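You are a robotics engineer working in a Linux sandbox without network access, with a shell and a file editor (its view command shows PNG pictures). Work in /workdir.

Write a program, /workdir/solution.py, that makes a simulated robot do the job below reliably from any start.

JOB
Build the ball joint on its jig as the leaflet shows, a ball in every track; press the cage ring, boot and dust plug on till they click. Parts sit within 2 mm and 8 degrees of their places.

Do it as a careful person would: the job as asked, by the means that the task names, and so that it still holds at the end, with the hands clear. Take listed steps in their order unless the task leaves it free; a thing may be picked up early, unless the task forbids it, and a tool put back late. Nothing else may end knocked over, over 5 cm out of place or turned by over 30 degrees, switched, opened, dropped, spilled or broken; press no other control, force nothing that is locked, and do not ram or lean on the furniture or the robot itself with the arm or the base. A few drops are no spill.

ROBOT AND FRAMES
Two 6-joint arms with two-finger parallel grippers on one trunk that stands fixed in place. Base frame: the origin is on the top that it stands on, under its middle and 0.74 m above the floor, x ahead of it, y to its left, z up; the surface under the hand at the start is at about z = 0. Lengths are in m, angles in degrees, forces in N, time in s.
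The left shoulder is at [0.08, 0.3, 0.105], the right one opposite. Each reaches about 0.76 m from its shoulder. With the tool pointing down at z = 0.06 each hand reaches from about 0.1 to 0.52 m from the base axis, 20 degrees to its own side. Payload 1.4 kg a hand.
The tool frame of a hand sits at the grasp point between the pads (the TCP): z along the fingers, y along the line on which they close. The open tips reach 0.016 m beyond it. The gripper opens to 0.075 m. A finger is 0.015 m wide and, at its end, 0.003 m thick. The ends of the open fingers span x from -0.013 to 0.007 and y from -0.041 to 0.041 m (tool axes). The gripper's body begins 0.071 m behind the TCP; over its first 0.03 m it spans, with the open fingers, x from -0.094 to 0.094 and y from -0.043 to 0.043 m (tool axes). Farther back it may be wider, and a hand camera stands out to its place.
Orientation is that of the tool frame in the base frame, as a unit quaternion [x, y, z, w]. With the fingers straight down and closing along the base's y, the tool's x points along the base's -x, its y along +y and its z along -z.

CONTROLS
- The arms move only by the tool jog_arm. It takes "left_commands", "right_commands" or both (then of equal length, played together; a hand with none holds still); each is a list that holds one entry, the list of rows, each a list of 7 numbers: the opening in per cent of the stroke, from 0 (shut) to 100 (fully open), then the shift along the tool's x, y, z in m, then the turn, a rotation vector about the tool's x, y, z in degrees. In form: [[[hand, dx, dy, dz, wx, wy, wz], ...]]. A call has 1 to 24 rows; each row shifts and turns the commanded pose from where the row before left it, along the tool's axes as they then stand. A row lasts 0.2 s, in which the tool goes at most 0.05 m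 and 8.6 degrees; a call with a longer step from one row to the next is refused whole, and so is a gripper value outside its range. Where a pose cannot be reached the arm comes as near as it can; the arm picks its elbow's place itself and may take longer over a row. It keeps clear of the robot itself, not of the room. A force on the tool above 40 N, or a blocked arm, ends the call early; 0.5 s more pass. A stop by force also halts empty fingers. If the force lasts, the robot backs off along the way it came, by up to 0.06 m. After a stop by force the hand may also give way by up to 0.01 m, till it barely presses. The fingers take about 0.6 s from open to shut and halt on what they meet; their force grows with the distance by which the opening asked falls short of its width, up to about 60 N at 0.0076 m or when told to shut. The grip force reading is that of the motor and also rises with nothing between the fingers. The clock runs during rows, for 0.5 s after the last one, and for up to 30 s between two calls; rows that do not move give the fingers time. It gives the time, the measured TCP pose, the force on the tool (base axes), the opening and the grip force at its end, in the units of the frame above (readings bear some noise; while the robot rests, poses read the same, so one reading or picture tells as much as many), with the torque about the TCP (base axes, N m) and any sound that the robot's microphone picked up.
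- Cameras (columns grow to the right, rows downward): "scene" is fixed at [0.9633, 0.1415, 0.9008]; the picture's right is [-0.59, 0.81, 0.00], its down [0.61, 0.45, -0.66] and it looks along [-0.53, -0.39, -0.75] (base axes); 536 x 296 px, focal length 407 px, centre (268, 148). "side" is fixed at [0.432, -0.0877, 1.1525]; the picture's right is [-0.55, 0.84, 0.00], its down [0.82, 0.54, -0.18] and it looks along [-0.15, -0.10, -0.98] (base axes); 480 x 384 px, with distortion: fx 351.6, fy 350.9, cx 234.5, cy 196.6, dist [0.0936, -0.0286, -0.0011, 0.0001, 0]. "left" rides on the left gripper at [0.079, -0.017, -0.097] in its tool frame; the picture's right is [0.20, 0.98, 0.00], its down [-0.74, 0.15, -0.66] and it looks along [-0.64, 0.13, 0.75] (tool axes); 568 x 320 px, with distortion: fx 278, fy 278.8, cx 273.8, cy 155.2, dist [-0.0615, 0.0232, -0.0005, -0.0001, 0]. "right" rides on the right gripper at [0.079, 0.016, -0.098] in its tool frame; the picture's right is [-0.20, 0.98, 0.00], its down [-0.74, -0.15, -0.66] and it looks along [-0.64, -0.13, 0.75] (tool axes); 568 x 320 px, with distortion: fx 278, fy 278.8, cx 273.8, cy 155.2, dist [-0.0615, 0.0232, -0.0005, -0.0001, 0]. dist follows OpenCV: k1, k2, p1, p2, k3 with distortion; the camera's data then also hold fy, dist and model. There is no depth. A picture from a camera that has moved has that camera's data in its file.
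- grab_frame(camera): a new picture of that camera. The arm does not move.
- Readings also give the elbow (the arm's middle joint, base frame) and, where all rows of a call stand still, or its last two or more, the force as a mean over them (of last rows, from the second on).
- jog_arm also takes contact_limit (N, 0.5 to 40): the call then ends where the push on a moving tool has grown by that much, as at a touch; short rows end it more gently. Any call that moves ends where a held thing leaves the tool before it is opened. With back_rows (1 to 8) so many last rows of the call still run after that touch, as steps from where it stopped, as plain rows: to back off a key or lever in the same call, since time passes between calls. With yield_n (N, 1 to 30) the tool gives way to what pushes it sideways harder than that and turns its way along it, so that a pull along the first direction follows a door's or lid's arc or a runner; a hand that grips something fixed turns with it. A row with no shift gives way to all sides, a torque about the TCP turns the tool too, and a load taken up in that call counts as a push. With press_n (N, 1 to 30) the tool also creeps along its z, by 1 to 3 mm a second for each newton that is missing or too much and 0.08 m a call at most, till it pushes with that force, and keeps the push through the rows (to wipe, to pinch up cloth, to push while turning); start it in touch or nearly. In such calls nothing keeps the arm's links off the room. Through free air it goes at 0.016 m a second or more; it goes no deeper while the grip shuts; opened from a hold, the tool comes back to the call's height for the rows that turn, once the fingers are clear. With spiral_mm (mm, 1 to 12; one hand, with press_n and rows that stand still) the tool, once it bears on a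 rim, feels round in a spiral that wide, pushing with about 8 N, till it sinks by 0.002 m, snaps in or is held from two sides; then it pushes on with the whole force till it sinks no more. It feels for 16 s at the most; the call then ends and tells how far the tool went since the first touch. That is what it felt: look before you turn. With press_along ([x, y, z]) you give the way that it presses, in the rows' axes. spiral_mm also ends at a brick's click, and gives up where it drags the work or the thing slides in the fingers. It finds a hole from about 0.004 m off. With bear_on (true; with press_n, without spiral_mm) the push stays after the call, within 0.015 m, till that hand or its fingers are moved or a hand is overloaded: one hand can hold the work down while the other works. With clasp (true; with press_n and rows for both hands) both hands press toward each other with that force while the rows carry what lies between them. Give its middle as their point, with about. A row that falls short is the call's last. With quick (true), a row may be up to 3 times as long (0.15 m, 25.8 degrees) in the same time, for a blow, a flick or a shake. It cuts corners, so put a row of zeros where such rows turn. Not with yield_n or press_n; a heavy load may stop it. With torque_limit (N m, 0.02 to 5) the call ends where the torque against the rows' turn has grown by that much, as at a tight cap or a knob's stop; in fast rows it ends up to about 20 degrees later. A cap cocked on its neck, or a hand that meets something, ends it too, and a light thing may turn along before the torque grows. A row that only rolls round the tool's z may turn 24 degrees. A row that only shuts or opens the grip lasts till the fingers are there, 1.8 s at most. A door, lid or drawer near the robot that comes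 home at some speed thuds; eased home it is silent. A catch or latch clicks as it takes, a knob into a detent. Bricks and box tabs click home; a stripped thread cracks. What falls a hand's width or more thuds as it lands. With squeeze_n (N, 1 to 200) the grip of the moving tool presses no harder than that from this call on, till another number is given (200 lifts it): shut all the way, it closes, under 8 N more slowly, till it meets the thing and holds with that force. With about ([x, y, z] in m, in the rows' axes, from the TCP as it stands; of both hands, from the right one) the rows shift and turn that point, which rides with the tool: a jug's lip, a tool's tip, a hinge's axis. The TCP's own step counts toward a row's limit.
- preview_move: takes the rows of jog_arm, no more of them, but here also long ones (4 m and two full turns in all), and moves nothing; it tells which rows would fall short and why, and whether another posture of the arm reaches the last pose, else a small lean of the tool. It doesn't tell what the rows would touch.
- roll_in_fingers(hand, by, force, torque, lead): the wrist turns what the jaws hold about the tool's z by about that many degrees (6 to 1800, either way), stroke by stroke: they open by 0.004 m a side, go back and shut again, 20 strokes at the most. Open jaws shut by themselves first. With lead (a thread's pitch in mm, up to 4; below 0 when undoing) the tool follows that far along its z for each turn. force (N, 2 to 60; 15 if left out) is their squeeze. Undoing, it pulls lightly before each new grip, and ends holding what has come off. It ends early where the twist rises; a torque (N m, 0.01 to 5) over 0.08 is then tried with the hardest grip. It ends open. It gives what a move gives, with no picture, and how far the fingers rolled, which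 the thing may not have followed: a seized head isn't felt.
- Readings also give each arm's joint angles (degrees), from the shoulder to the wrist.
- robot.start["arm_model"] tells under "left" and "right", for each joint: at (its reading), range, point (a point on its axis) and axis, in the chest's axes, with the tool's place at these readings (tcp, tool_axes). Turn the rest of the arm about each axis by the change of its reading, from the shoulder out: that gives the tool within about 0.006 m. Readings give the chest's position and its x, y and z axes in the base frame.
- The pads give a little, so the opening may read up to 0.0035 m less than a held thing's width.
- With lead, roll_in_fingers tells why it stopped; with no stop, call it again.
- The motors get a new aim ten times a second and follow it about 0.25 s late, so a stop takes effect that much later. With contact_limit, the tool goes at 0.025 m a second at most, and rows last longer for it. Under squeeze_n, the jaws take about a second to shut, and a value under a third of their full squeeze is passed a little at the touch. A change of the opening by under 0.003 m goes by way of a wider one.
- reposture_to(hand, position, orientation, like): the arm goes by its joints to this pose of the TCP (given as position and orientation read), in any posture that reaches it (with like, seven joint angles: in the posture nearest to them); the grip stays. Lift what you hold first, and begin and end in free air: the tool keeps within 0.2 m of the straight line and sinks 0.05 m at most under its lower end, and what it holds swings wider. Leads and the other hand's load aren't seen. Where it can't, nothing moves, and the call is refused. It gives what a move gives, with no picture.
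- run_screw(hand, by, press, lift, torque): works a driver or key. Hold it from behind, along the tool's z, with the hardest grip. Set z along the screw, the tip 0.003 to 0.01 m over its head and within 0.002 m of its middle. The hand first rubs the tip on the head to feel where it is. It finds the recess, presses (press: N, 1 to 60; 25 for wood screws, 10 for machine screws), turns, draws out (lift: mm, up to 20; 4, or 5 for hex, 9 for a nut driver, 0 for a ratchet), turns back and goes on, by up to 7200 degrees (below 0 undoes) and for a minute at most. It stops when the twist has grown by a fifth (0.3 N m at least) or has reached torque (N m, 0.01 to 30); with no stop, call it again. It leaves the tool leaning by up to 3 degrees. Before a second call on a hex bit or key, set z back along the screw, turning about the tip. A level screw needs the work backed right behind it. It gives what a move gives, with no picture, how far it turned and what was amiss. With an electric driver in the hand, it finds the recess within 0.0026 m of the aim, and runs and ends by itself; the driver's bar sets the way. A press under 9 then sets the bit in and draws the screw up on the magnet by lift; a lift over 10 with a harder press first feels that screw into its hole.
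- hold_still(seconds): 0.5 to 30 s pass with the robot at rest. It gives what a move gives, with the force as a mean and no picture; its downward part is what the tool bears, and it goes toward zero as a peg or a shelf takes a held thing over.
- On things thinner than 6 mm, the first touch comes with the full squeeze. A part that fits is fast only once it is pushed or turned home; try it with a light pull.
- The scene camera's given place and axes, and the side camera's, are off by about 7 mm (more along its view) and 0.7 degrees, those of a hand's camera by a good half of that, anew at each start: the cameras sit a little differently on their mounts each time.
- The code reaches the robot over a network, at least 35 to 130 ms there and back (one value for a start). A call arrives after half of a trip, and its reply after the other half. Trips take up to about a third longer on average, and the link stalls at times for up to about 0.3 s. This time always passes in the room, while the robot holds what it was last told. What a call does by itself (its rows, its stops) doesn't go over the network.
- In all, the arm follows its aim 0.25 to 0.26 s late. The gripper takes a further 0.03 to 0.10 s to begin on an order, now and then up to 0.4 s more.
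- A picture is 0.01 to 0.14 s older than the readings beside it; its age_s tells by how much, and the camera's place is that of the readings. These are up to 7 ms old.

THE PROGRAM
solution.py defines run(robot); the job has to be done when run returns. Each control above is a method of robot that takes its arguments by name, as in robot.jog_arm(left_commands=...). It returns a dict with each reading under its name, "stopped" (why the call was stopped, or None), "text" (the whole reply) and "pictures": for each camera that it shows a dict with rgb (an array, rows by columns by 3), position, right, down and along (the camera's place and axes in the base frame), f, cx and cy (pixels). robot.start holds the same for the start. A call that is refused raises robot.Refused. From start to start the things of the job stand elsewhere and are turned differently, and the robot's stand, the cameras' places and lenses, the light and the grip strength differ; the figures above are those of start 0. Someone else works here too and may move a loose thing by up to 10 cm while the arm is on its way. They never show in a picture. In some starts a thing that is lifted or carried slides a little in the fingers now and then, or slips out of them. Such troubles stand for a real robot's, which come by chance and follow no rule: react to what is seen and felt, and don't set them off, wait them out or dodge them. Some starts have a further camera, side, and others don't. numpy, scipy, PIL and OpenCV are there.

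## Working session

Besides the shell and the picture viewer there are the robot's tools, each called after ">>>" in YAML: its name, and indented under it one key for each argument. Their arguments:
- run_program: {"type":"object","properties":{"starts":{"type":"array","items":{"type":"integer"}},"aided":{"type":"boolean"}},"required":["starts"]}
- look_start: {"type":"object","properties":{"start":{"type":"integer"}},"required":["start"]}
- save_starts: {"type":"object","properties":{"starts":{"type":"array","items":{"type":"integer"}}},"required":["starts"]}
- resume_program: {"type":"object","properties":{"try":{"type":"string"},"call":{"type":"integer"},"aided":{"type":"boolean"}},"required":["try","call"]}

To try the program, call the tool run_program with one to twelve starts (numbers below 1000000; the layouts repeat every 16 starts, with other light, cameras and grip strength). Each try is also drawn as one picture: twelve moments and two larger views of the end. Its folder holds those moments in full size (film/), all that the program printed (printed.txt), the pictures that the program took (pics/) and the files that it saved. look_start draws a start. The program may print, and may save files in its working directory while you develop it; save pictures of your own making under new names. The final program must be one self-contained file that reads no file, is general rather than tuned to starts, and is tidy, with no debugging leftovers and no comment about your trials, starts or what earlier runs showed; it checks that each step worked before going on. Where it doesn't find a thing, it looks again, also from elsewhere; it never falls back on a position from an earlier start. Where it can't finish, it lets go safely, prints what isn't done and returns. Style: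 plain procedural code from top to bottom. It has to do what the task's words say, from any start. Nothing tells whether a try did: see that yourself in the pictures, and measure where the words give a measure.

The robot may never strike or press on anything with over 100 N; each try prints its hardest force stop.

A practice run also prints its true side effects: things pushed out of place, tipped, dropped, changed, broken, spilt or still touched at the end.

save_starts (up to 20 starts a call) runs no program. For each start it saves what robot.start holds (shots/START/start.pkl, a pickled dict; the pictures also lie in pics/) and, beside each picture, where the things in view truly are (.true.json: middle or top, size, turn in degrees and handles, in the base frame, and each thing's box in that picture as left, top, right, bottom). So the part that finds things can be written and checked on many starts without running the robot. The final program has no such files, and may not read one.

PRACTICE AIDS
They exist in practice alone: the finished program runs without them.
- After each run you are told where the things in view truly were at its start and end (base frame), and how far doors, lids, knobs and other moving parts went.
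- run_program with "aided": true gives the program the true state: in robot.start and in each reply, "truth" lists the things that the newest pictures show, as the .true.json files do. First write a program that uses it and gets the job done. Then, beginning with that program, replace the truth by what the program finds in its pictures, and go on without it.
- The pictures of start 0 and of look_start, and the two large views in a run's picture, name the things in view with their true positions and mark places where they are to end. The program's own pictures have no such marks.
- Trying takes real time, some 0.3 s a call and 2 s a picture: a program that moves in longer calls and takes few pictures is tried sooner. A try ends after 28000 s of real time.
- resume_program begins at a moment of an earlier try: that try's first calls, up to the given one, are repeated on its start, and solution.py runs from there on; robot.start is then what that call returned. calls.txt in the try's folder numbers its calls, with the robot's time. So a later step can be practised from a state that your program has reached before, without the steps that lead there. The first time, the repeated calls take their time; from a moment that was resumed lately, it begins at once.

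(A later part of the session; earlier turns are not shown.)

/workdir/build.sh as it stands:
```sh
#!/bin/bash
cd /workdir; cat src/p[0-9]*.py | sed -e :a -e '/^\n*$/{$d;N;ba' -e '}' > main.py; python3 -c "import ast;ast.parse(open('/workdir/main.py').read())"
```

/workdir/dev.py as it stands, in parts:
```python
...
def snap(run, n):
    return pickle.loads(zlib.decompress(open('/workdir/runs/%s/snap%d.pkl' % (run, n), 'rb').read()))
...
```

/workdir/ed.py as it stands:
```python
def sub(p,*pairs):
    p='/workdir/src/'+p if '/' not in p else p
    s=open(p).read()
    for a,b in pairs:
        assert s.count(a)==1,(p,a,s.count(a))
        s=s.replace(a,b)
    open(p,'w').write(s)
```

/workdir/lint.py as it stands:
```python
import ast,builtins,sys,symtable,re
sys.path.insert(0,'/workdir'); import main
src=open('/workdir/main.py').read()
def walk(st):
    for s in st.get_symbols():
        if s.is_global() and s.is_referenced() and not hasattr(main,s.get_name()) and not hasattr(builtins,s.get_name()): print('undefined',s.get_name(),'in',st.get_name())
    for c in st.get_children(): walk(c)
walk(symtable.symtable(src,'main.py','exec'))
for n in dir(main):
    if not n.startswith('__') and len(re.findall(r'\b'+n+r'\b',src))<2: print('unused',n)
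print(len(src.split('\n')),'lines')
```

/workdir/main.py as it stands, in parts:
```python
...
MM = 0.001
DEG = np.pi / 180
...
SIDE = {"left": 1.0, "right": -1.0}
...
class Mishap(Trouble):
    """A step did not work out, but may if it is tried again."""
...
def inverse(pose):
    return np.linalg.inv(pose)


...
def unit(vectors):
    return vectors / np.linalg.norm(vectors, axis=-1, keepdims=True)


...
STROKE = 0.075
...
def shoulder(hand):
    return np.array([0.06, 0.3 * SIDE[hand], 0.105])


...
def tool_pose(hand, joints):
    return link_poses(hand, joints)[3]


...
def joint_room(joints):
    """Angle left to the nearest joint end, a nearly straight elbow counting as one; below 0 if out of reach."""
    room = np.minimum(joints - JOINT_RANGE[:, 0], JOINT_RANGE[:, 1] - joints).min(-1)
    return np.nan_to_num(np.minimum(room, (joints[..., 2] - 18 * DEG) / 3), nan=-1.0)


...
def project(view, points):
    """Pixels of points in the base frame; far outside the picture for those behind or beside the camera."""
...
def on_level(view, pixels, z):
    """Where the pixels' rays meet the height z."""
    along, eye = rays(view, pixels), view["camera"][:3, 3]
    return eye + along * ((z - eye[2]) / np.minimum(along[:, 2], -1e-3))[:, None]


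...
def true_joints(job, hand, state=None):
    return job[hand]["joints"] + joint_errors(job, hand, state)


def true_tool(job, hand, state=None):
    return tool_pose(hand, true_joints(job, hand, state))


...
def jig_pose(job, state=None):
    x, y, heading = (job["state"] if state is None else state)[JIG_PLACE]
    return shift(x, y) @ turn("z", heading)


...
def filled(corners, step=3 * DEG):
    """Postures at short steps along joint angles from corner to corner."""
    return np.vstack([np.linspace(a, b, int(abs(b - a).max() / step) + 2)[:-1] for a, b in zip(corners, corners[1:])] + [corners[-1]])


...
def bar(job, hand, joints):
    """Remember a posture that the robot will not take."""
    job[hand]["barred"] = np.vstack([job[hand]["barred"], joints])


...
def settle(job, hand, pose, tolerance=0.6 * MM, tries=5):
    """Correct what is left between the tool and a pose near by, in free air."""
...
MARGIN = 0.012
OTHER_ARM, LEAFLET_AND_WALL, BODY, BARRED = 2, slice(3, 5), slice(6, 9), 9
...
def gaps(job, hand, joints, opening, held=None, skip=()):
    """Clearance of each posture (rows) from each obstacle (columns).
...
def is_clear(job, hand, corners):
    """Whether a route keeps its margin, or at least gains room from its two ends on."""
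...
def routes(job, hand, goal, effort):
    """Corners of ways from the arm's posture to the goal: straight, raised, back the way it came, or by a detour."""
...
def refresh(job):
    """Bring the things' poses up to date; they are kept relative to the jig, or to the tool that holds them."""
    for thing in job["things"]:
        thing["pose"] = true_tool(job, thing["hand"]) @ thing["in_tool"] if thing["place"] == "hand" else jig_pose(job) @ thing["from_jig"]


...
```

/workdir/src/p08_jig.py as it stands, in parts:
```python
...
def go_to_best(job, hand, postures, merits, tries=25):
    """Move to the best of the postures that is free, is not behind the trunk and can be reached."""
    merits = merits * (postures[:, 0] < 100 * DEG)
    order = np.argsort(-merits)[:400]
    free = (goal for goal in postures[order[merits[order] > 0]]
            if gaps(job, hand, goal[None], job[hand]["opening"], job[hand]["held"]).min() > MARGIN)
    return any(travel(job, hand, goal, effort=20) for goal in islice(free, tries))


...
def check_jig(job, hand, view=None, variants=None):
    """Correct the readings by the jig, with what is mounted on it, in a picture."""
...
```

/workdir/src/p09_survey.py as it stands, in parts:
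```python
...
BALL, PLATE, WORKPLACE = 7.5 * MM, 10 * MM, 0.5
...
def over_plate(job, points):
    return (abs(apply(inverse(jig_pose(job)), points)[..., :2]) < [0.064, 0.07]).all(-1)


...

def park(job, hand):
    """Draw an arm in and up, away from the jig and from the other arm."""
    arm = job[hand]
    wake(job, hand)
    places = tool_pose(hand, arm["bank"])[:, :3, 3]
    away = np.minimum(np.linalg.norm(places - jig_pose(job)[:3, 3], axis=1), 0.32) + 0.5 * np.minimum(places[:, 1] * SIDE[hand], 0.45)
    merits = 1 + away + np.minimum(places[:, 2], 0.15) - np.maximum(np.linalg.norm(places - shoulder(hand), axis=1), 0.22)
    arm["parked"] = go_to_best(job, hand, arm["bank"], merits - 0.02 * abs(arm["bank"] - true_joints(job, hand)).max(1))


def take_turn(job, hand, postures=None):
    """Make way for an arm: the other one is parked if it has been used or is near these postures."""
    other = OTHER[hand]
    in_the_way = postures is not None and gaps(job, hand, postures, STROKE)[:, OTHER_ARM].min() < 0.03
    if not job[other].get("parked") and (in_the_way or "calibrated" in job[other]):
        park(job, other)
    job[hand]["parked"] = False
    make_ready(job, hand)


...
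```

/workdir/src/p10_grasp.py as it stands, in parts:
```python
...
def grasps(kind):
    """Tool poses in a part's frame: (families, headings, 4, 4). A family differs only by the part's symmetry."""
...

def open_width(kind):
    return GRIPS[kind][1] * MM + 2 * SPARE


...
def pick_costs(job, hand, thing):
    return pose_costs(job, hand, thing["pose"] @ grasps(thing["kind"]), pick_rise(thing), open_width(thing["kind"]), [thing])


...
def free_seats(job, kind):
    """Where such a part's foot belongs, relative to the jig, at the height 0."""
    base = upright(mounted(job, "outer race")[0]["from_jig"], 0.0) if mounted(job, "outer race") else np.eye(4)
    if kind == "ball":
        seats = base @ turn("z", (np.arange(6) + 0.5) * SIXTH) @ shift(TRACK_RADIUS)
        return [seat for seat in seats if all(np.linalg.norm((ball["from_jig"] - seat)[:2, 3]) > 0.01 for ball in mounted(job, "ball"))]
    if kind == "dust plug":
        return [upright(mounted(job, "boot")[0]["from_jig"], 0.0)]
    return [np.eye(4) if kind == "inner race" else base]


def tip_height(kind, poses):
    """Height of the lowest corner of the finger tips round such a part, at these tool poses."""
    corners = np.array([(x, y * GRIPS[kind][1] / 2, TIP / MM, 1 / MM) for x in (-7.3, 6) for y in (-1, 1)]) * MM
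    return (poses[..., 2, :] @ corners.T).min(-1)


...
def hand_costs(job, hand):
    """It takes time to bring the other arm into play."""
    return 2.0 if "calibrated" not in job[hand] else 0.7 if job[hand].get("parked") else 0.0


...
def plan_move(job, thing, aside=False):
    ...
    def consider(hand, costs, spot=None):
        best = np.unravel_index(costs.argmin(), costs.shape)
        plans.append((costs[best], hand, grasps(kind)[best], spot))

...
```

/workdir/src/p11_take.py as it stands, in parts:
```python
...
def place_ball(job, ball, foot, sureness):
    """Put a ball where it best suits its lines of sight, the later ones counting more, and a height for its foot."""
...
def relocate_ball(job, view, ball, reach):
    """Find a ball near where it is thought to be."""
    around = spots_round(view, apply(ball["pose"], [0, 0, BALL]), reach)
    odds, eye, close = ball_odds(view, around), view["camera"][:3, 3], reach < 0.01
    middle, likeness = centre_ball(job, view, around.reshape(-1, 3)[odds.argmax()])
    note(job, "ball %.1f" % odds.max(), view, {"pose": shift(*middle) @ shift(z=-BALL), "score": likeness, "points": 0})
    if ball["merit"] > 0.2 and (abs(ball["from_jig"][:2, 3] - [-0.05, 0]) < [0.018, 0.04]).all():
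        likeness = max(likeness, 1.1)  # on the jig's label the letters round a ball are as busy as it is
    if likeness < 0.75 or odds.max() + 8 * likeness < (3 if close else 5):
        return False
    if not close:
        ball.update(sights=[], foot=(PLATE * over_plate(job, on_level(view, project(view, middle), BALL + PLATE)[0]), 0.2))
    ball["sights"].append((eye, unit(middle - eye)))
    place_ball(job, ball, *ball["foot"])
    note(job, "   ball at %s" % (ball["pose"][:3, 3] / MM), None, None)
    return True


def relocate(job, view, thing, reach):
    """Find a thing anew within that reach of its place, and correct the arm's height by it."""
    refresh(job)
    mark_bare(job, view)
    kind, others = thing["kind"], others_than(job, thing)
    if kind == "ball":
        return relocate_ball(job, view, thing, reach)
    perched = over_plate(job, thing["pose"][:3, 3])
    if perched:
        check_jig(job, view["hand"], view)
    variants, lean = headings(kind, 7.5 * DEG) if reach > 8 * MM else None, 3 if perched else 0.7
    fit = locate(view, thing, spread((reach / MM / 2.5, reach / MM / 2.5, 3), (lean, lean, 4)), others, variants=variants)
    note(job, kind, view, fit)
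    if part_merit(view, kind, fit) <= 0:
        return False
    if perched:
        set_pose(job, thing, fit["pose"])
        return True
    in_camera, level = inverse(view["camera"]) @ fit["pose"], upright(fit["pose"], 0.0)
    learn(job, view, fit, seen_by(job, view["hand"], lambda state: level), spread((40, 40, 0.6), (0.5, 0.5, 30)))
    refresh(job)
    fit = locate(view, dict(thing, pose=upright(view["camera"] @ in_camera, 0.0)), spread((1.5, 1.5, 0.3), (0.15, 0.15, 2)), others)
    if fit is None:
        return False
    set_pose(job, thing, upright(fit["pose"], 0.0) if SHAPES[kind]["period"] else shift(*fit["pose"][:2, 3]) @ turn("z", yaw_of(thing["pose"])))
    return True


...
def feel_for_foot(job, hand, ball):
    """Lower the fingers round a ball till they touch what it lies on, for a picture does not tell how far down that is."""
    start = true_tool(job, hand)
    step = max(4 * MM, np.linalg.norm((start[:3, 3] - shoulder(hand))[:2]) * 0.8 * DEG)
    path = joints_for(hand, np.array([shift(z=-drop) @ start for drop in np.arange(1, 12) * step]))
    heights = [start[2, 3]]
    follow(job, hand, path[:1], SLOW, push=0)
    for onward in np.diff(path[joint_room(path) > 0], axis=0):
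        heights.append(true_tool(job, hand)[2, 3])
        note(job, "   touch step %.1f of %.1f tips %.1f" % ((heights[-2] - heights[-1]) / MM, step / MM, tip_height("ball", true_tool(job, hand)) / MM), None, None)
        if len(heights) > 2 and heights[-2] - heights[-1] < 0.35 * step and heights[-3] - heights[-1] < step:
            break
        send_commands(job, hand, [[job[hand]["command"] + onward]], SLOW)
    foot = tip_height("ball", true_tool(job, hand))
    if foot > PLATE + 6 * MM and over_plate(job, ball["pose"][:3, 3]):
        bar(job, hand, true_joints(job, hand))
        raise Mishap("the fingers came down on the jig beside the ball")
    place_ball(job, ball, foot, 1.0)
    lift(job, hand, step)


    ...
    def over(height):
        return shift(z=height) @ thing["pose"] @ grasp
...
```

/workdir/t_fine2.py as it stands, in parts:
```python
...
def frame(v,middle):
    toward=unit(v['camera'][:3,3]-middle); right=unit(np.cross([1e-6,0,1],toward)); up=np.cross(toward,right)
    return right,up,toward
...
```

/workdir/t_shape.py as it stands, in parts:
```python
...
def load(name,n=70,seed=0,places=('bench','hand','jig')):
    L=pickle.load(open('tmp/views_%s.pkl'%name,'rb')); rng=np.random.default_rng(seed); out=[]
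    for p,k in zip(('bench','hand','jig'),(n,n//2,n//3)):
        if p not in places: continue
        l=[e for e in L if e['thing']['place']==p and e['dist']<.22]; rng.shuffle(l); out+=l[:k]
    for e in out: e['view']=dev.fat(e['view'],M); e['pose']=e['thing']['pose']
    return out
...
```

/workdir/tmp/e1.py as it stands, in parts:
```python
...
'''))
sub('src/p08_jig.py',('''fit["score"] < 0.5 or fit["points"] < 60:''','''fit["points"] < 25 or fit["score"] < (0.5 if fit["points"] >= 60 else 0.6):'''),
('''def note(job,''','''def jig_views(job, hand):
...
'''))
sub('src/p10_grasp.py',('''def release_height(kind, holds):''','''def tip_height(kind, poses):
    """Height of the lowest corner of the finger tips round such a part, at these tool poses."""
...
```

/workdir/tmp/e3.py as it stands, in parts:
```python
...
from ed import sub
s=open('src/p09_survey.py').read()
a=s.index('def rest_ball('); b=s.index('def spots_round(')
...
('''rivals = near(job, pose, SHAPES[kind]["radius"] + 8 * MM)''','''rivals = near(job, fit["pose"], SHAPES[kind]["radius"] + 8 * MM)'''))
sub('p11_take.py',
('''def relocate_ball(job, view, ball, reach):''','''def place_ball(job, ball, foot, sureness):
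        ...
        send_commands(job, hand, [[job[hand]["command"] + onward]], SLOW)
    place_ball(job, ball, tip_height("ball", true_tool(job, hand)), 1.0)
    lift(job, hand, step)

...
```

```bash
cd /workdir && cat > t_dbg.py <<'E'
import dev,main as M,numpy as np,glob,time,pickle,re
from main import *
np.set_printoptions(precision=1,linewidth=250)
for r,n in (('026_start120',559),('026_start126',545)):
    job=dev.snap(r,n); refresh(job); L=pickle.load(open('runs/%s/log.pkl'%r,'rb'))['log']
    for h in SIDE:
        print(r,h,true_joints(job,h)/DEG,'cmd',job[h]['command']/DEG,'bias',job[h]['bias']/DEG,job[h]['parked'],len(job[h]['barred']),true_tool(job,h)[:3,3]/MM)
    k=0
    for i,(nm,kw,rep) in enumerate(L):
        if (nm=='preview_move' and 'every row' not in rep['text']) or (nm=='jog_arm' and 'out of reach' in rep['text']):
            k+=1
            if k<7 or k%12==0: print(i+1,nm,list(kw)[0],[l for l in rep['text'].split('\n') if 'reach' in l or 'short' in l][0][:330])
    print(k)
E
python3 t_dbg.py
```

```text
026_start120 left [ 62.7  17.1  93.4  80.8 111.2 -90.4] cmd [ 61.1  17.9  92.9  69.7 112.5 -86.3] bias [ 0.1 -0.1 -0.   0.   0.2  0. ] False 1 [290.6  74.1 118.8]
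026_start120 right [41.3 33.1 70.5 67.4 99.8 39.9] cmd [44.3 31.4 71.4 71.2 93.8 44.1] bias [ 2.7 -1.4  0.5  2.6 -6.8  3.2] False 121 [376.7 -22.6  81.6]
335 jog_arm right_commands right hand out of reach, approached as far as the arm can: row 1 (row 1: the arm would meet the other arm; short by 0.006 m and 1.0 degrees)
338 jog_arm right_commands right hand out of reach, approached as far as the arm can: row 9 (row 9: the arm would meet the other arm; short by 0.004 m and 0.0 degrees)
363 preview_move right_commands right hand would fall short: row 21, 22, 23, 24 (row 21: the arm would meet the other arm; short by 0.007 m and 3.0 degrees; no clear posture reaches the last pose from here; it does with the tool turned by [4.0, 14.0, -3.0] degrees about the base axes)
366 preview_move right_commands right hand would fall short: row 14, 15, 16, 17, 18, 19, 20, 21, 22, 23, 24 (row 14: the arm would meet the other arm; short by 0.006 m and 2.0 degrees; no clear posture reaches the last pose from here)
369 preview_move right_commands right hand would fall short: row 24 (row 24: the arm would meet the other arm; short by 0.013 m and 0.0 degrees; no clear posture reaches the last pose from here; it does with the tool turned by [-10.0, 11.0, -4.0] degrees about the base axes)
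404 preview_move right_commands right hand would fall short: row 24 (row 24: the arm would meet the other arm; short by 0.008 m and 0.0 degrees; no clear posture reaches the last pose from here; it does with the tool turned by [4.0, 14.0, -1.0] degrees about the base axes)
459 preview_move right_commands right hand would fall short: row 1, 2, 3, 4, 5, 6, 7, 8, 9, 10, 11, 12, 13, 14, 15, 16, 17, 18, 19, 20, 21, 23, 24 (row 1: the arm would meet the other arm; short by 0.008 m and 5.0 degrees; no clear posture reaches the last pose from here; it does with the tool turned by [5.0, 13.0, 5.0] degrees about the base axes)
473 preview_move right_commands right hand would fall short: row 1, 2, 3, 4, 5, 6, 7, 8, 9, 10, 11, 12, 13, 14, 15, 16, 17, 18, 19, 20, 21, 22, 23, 24 (row 1: the arm would meet the other arm; short by 0.009 m and 7.0 degrees; another posture of the arm reaches the last pose)
485 preview_move right_commands right hand would fall short: row 1, 2, 3, 4, 5, 6, 7, 8, 9, 10, 11, 12, 13, 14, 15, 16, 17, 18, 19, 22, 23, 24 (row 1: the arm would meet the other arm; short by 0.02 m and 0.0 degrees; another posture of the arm reaches the last pose)
503 preview_move right_commands right hand would fall short: row 1, 2, 3, 4, 5, 6, 7, 8, 10, 11, 12, 13, 14, 15, 16, 17, 18, 19, 20, 21, 22, 23, 24 (row 1: the arm would meet the other arm; short by 0.018 m and 1.0 degrees; another posture of the arm reaches the last pose)
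517 jog_arm right_commands right hand out of reach, approached as far as the arm can: row 2 (row 2: the arm would meet the other arm; short by 0.004 m and 0.0 degrees)
533 preview_move right_commands right hand would fall short: row 1, 2, 3, 4, 5, 6, 7, 8, 9, 10, 11, 12, 13, 14, 15, 16, 17, 18, 19, 20, 21, 22, 23, 24 (row 1: the arm would meet the other arm; short by 0.02 m and 3.0 degrees; another posture of the arm reaches the last pose)
551 preview_move right_commands right hand would fall short: row 1, 2, 3, 4, 5, 6, 7, 11, 12, 13, 14, 15, 16, 17, 18, 19, 20, 21, 22, 23, 24 (row 1: the arm would meet the other arm; short by 0.028 m and 3.0 degrees; another posture of the arm reaches the last pose)
90
026_start126 left [73.8 46.5 47.7 68.  99.6 25. ] cmd [73.2 46.5 46.4 69.1 99.6 26.7] bias [ 0.1  0.1 -1.5  1.  -0.   0.1] False 4 [ 207.1 -173.8   87.1]
026_start126 right [ 7.9 16.8 94.6 66.9 80.1 98.4] cmd [  8.2  16.8  93.6  65.5  77.5 101.6] bias [ 0.1  0.7  0.1 -0.3 -0.2 -0.1] False 399 [ 406.1 -179.7   93.9]
36 jog_arm right_commands right hand out of reach, approached as far as the arm can: row 3 (row 3: the arm would meet the robot's body; short by 0.005 m and 0.0 degrees)
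37 preview_move right_commands right hand would fall short: row 1, 2, 3, 4, 5, 6, 7, 8, 9, 10, 11, 12, 13, 14 (row 1: the arm would meet the robot's body; short by 0.017 m and 0.0 degrees; another posture of the arm reaches the last pose)
38 preview_move right_commands right hand would fall short: row 1, 2, 3, 4, 5, 6, 7, 8, 9, 10, 11, 12, 13, 14 (row 1: the arm would meet the robot's body; short by 0.017 m and 0.0 degrees; another posture of the arm reaches the last pose)
123 preview_move right_commands right hand would fall short: row 20, 21, 22, 23, 24 (row 20: the arm would meet the other arm; short by 0.017 m and 3.0 degrees; no clear posture reaches the last pose from here; it does with the tool turned by [27.0, 13.0, 4.0] degrees about the base axes)
126 preview_move right_commands right hand would fall short: row 14, 15, 16, 17, 18, 19, 20, 21, 22, 23, 24 (row 14: the arm would meet the other arm; short by 0.011 m and 2.0 degrees; no clear posture reaches the last pose from here; it does with the tool turned by [29.0, 6.0, 3.0] degrees about the base axes)
128 preview_move right_commands right hand would fall short: row 16, 17, 18, 19, 20, 21, 22, 23, 24 (row 16: the arm would meet the other arm; short by 0.018 m and 6.0 degrees; no clear posture reaches the last pose from here; it does with the tool turned by [13.0, -8.0, -1.0] degrees about the base axes)
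140 preview_move right_commands right hand would fall short: row 21, 22, 23, 24 (row 21: the arm would meet the other arm; short by 0.034 m and 5.0 degrees; no clear posture reaches the last pose from here)
168 preview_move right_commands right hand would fall short: row 18, 19, 20, 21, 22 (row 18: the arm would meet the other arm; short by 0.017 m and 1.0 degrees; no clear posture reaches the last pose from here)
237 preview_move right_commands right hand would fall short: row 16, 17, 18, 19, 20, 21, 22, 23, 24 (row 16: the arm would meet the other arm; short by 0.022 m and 6.0 degrees; no clear posture reaches the last pose from here)
323 preview_move right_commands right hand would fall short: row 21, 22, 23, 24 (row 21: the arm would meet the other arm; short by 0.02 m and 6.0 degrees; no clear posture reaches the last pose from here)
349 preview_move right_commands right hand would fall short: row 23, 24 (row 23: the arm would meet the other arm; short by 0.007 m and 1.0 degrees; no clear posture reaches the last pose from here; it does with the tool turned by [27.0, 11.0, 8.0] degrees about the base axes)
375 preview_move right_commands right hand would fall short: row 23, 24 (row 23: the arm would meet the other arm; short by 0.007 m and 1.0 degrees; no clear posture reaches the last pose from here)
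401 preview_move right_commands right hand would fall short: row 23, 24 (row 23: the arm would meet the other arm; short by 0.009 m and 1.0 degrees; no clear posture reaches the last pose from here)
427 preview_move right_commands right hand would fall short: row 23, 24 (row 23: the arm would meet the other arm; short by 0.017 m and 2.0 degrees; no clear posture reaches the last pose from here)
489 preview_move right_commands right hand would fall short: row 21, 22, 23, 24 (row 21: the arm would meet the other arm; short by 0.009 m and 0.0 degrees; no clear posture reaches the last pose from here; it does with the tool turned by [10.0, -11.0, 1.0] degrees about the base axes)
515 preview_move right_commands right hand would fall short: row 24 (row 24: the arm would meet the other arm; short by 0.04 m and 4.0 degrees; no clear posture reaches the last pose from here; it does with the tool turned by [13.0, -8.0, -3.0] degrees about the base axes)
125
```

```bash
cd /workdir && cat > t_dbg.py <<'E'
import dev,main as M,numpy as np,glob,time,pickle,re
from main import *
np.set_printoptions(precision=1,linewidth=250)
for r,n in (('026_start120',318),('026_start126',303)):
    job=dev.snap(r,n); refresh(job); hand='left'; arm=job[hand]
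    print(r,true_joints(job,hand)/DEG,arm['parked'],job['right']['parked'],true_tool(job,'right')[:3,3]/MM,len(arm['bank']),'now',gaps(job,hand,true_joints(job,hand)[None],arm['opening'])[0,:10]/MM)
    places = tool_pose(hand, arm["bank"])[:, :3, 3]
    away = np.minimum(np.linalg.norm(places - jig_pose(job)[:3, 3], axis=1), 0.32) + 0.5 * np.minimum(places[:, 1] * SIDE[hand], 0.45)
    merits = 1 + away + np.minimum(places[:, 2], 0.15) - np.maximum(np.linalg.norm(places - shoulder(hand), axis=1), 0.22)- 0.02 * abs(arm["bank"] - true_joints(job, hand)).max(1)
    order=np.argsort(-merits)[:400]; G=gaps(job,hand,arm['bank'][order],arm['opening']); fr=G.min(1)>MARGIN; print(fr.sum(),np.bincount(G.argmin(1)[~fr]))
    for idx in order[fr][:3]:
        goal=arm['bank'][idx]; print('goal',goal/DEG,tool_pose(hand,goal)[:3,3]/MM)
        for k,corners in enumerate(routes(job,hand,goal,20)):
            path=filled(corners); room=gaps(job,hand,path,job[hand]['opening'])
            w=np.unravel_index(room.argmin(),room.shape)
            if k in (0,5,7,8,12,20,25): print('  ',k,len(path),'jr %.1f'%(joint_room(path).min()/DEG),'worst',int(w[0]),int(w[1]),'%.0f'%(room.min()/MM),tool_pose(hand,path[w[0]])[:3,3]/MM,is_clear(job,hand,corners))
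E
python3 t_dbg.py
```

```text
026_start120 [ 61.   19.   92.1  69.2 113.1 -90.2] False True [ 205.3 -447.4  159.4] 2482 now [ 148.8   55.9  219.5  100.   152.   107.9  189.5  202.1  175.7 3877.7]
0 [  0   0   0  98 302]
026_start126 [73.5 46.2 48.1 67.6 99.3 25.2] False True [ 139.3 -493.4  150.7] 2482 now [102.8  11.6  85.1  66.7 240.   83.7 122.7 187.2  85.2  34.6]
0 [  0   0   0 318  82]
```

```bash
cd /workdir && cat > /tmp/e.py <<'E'
from ed import sub
sub('p08_jig.py',('''    order = np.argsort(-merits)[:400]
    free = (goal for goal in postures[order[merits[order] > 0]]
            if gaps(job, hand, goal[None], job[hand]["opening"], job[hand]["held"]).min() > MARGIN)
''','''    ranked = postures[np.argsort(-merits)[:np.sum(merits > 0)]]
    batches = (ranked[first:first + 60] for first in range(0, len(ranked), 60))
    free = (goal for batch in batches for goal in batch[gaps(job, hand, batch, job[hand]["opening"], job[hand]["held"]).min(1) > MARGIN])
'''))
sub('p09_survey.py',('''def park(job, hand):
    """Draw an arm in and up, away from the jig and from the other arm."""''','''def park(job, hand, shunned=()):
    """Draw an arm in and up, away from the jig, from the other arm and from the shunned places."""'''),
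('''    away = np.minimum(np.linalg.norm(places - jig_pose(job)[:3, 3], axis=1), 0.32) + 0.5 * np.minimum(places[:, 1] * SIDE[hand], 0.45)
    merits = 1 + away + np.minimum(places[:, 2], 0.15) - np.maximum(np.linalg.norm(places - shoulder(hand), axis=1), 0.22)
''','''    away = sum(np.minimum(np.linalg.norm(places - place, axis=1), 0.32) for place in (jig_pose(job)[:3, 3], *shunned))
    away += 0.5 * np.minimum(places[:, 1] * SIDE[hand], 0.45)
    merits = 1 + away + np.minimum(places[:, 2], 0.15) - np.maximum(np.linalg.norm(places - shoulder(hand), axis=1), 0.22)
'''),
('''    in_the_way = postures is not None and gaps(job, hand, postures, STROKE)[:, OTHER_ARM].min() < 0.03
    if not job[other].get("parked") and (in_the_way or "calibrated" in job[other]):
        park(job, other)
''','''    if postures is not None and gaps(job, hand, postures, STROKE)[:, OTHER_ARM].min() < 0.03:
        park(job, other, tool_pose(hand, postures)[:, :3, 3])
    elif "calibrated" in job[other] and not job[other]["parked"]:
        park(job, other)
'''))
sub('p10_grasp.py',('''def open_width(kind):''','''def grasps_of(job, thing):
    """Tool poses in a thing's frame. A ball on the jig's plate is taken with the side of the pads, to keep off the jig."""
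    poses = grasps(thing["kind"])
    if thing["kind"] == "ball" and over_plate(job, thing["pose"][:3, 3]):
        outward, across = unit((inverse(thing["pose"]) @ jig_pose(job))[:3, 3] * [-1, -1, 0]), poses[..., :3, 1]
        poses[..., :3, 3] += 3.5 * MM * (outward - across * (across @ outward)[..., None])
    return poses


def open_width(kind):'''),
('thing["pose"] @ grasps(thing["kind"]), pick_rise','thing["pose"] @ grasps_of(job, thing), pick_rise'),
('grasps(kind)[best], spot','grasps_of(job, thing)[best], spot'),
('0.7 if job[hand].get("parked")','0.7 if job[hand]["parked"]'))
sub('p11_take.py',('''        ball.update(sights=[], foot=(PLATE * over_plate(job, on_level(view, project(view, middle), BALL + PLATE)[0]), 0.2))
''','''        ball.update(sights=[], foot=(PLATE, 2.0) if over_plate(job, on_level(view, project(view, middle), BALL + PLATE)[0]) else (0.0, 0.2))
'''),
('''    if kind == "ball":
        return relocate_ball(job, view, thing, reach)
    perched = over_plate(job, thing["pose"][:3, 3])
    if perched:
        check_jig(job, view["hand"], view)
''','''    perched = over_plate(job, thing["pose"][:3, 3])
    if perched:
        check_jig(job, view["hand"], view)
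    if kind == "ball":
        return relocate_ball(job, view, thing, reach)
'''),
('''    foot = tip_height("ball", true_tool(job, hand))
    if foot > PLATE + 6 * MM and over_plate(job, ball["pose"][:3, 3]):
        bar(job, hand, true_joints(job, hand))
        raise Mishap("the fingers came down on the jig beside the ball")
    place_ball(job, ball, foot, 1.0)
''','''    place_ball(job, ball, tip_height("ball", true_tool(job, hand)), 1.0)
'''),
('''    if kind == "ball":
        settle(job, hand, over(0.015), 3 * MM, 2)
        feel_for_foot(job, hand, thing)
''','''    if kind == "ball" and over_plate(job, thing["pose"][:3, 3]):
        settle(job, hand, over(0.015), 1.2 * MM)
    elif kind == "ball":
        settle(job, hand, over(0.015), 3 * MM, 2)
        feel_for_foot(job, hand, thing)
'''))
E
PYTHONPATH=. python3 /tmp/e.py && ./build.sh && python3 lint.py; cat > slips.py <<'E'
import glob,pickle,numpy as np,sys
np.set_printoptions(precision=0,linewidth=250,suppress=True)
for p in sorted(glob.glob('runs/0[12]*_start*/log.pkl')):
    try: L=pickle.load(open(p,'rb'))['log']
    except Exception: continue
    shut=None
    for i,(nm,kw,r) in enumerate(L):
        if nm!='jog_arm': continue
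        h='left' if 'left_commands' in kw else 'right'; g=kw[h+'_commands'][0][-1][0]; op=r[h+'_opening']*1000
        if g>0: shut=None
        elif shut is None: shut=(i,r['clock'],op,r[h+'_position'][2]); prev=r
        elif op<shut[2]-3 or 'left the tool' in (r['stopped'] or ''):
            print(p[5:-8],i+1,'w %.0f'%shut[2],'after %.1fs'%(r['clock']-shut[1]),'calls',i-shut[0],'rise %.0f..%.0f'%((prev[h+'_position'][2]-shut[3])*1e3,(r[h+'_position'][2]-shut[3])*1e3),'op %.1f'%op,(r['stopped'] or '')[:18],r.get('heard')); shut=(i,r['clock'],-9,0)
        prev=r
E
python3 slips.py
```

```text
undefined x in top
undefined y in top
undefined rim in top
2366 lines
015_start0 28 w 12 after 1.6s calls 1 rise 0..19 op 0.0  None
015_start0 30 w -9 after 1.1s calls 2 rise 48..48 op 0.0 stopped in row 2 ( None
018_start2 58 w 12 after 1.7s calls 1 rise 0..20 op 0.0  None
018_start2 60 w -9 after 1.0s calls 2 rise 48..48 op 0.0 stopped in row 2 ( None
019_start10 296 w 12 after 13.3s calls 10 rise 69..61 op 0.0 stopped in row 4 ( None
020_start29 125 w 29 after 5.6s calls 5 rise 51..93 op 0.0 stopped in row 3 ( None
022_start16 140 w 29 after 8.0s calls 6 rise 90..98 op 0.0 stopped in row 9 ( None
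023_start116 405 w 55 after 7.1s calls 6 rise 55..70 op 0.0 stopped in row 14  None
024_start101 407 w 31 after 5.7s calls 5 rise 50..85 op 0.0 stopped in row 9 ( None
024_start110 60 w 12 after 1.4s calls 1 rise 0..21 op 0.0  None
024_start110 62 w -9 after 1.0s calls 2 rise 50..50 op 0.0 stopped in row 3 ( None
025_start110 201 w 29 after 3.6s calls 3 rise 12..55 op 0.0  None
025_start110 203 w -9 after 0.8s calls 2 rise 95..94 op 0.0 stopped in row 1 ( None
026_start110 219 w 29 after 1.6s calls 1 rise 0..16 op 19.7  None
026_start110 221 w -9 after 1.1s calls 2 rise 58..57 op 0.0 stopped in row 3 ( None
026_start127 85 w 12 after 6.8s calls 6 rise 63..72 op 0.0 stopped in row 11  None
026_start127 207 w 29 after 3.8s calls 3 rise 11..53 op 0.0  None
026_start127 209 w -9 after 1.0s calls 2 rise 86..86 op 0.0 stopped in row 1 ( None
```

```bash
cd /workdir && ls && cat solution.py && ./build.sh && python3 lint.py; wc -l main.py
```

```text
__pycache__
build.sh
dev.py
dev2.py
ed.py
ex_lib.py
ex_vis.py
final.py
fit_arm.py
fit_fing.py
fit_fing0.py
fit_jig.py
fit_jig2.py
fit_parts.py
kin0.py
lg.py
lint.py
main.py
montage.py
pics
runs
seatstat.py
shots
show.py
showb.py
slips.py
sm.py
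solution.py
src
start0
t_ball0.py
t_ball1.py
t_ball2.py
t_ball3.py
t_ball4.py
t_ball5.py
t_ball6.py
t_bare.py
t_blue.py
t_bundle0.py
t_bundle0b.py
t_bundle1.py
t_bundle2.py
t_calib.py
t_chart.py
t_collect.py
t_data.py
t_dbg.py
t_fine0.py
t_fine1.py
t_fine2.py
t_fine3.py
t_fine4.py
t_fine5.py
t_fine6.py
t_fine7.py
t_fine8.py
t_gauge.py
t_gauge2.py
t_grip.py
t_label.py
t_lay2.py
t_layout.py
t_mem.py
t_parts.py
t_parts2.py
t_plan.py
t_pocket0.py
t_pocket1.py
t_pocket2.py
t_pocket3.py
t_probe.py
t_probe2.py
t_rec.py
t_shape.py
t_shape_boot.py
t_shape_inner.py
t_shape_rest.py
t_slide.py
t_stiff.py
t_views.py
tmp
import sys; sys.path.insert(0,'/workdir')
from main import *
import dev2
def body(job):
    prepare(job); print('missing',missing(job))
    while still_to_fit(job):
        kind=still_to_fit(job)[0]; job['snap'](kind); fit_part(job,kind)
    job['snap']('end'); stand_clear(job); print('DONE'); print('DONE',file=sys.__stdout__)
def run(robot): dev2.wrap_run(robot,body)
undefined x in top
undefined y in top
undefined rim in top
2366 lines
2365 main.py
```

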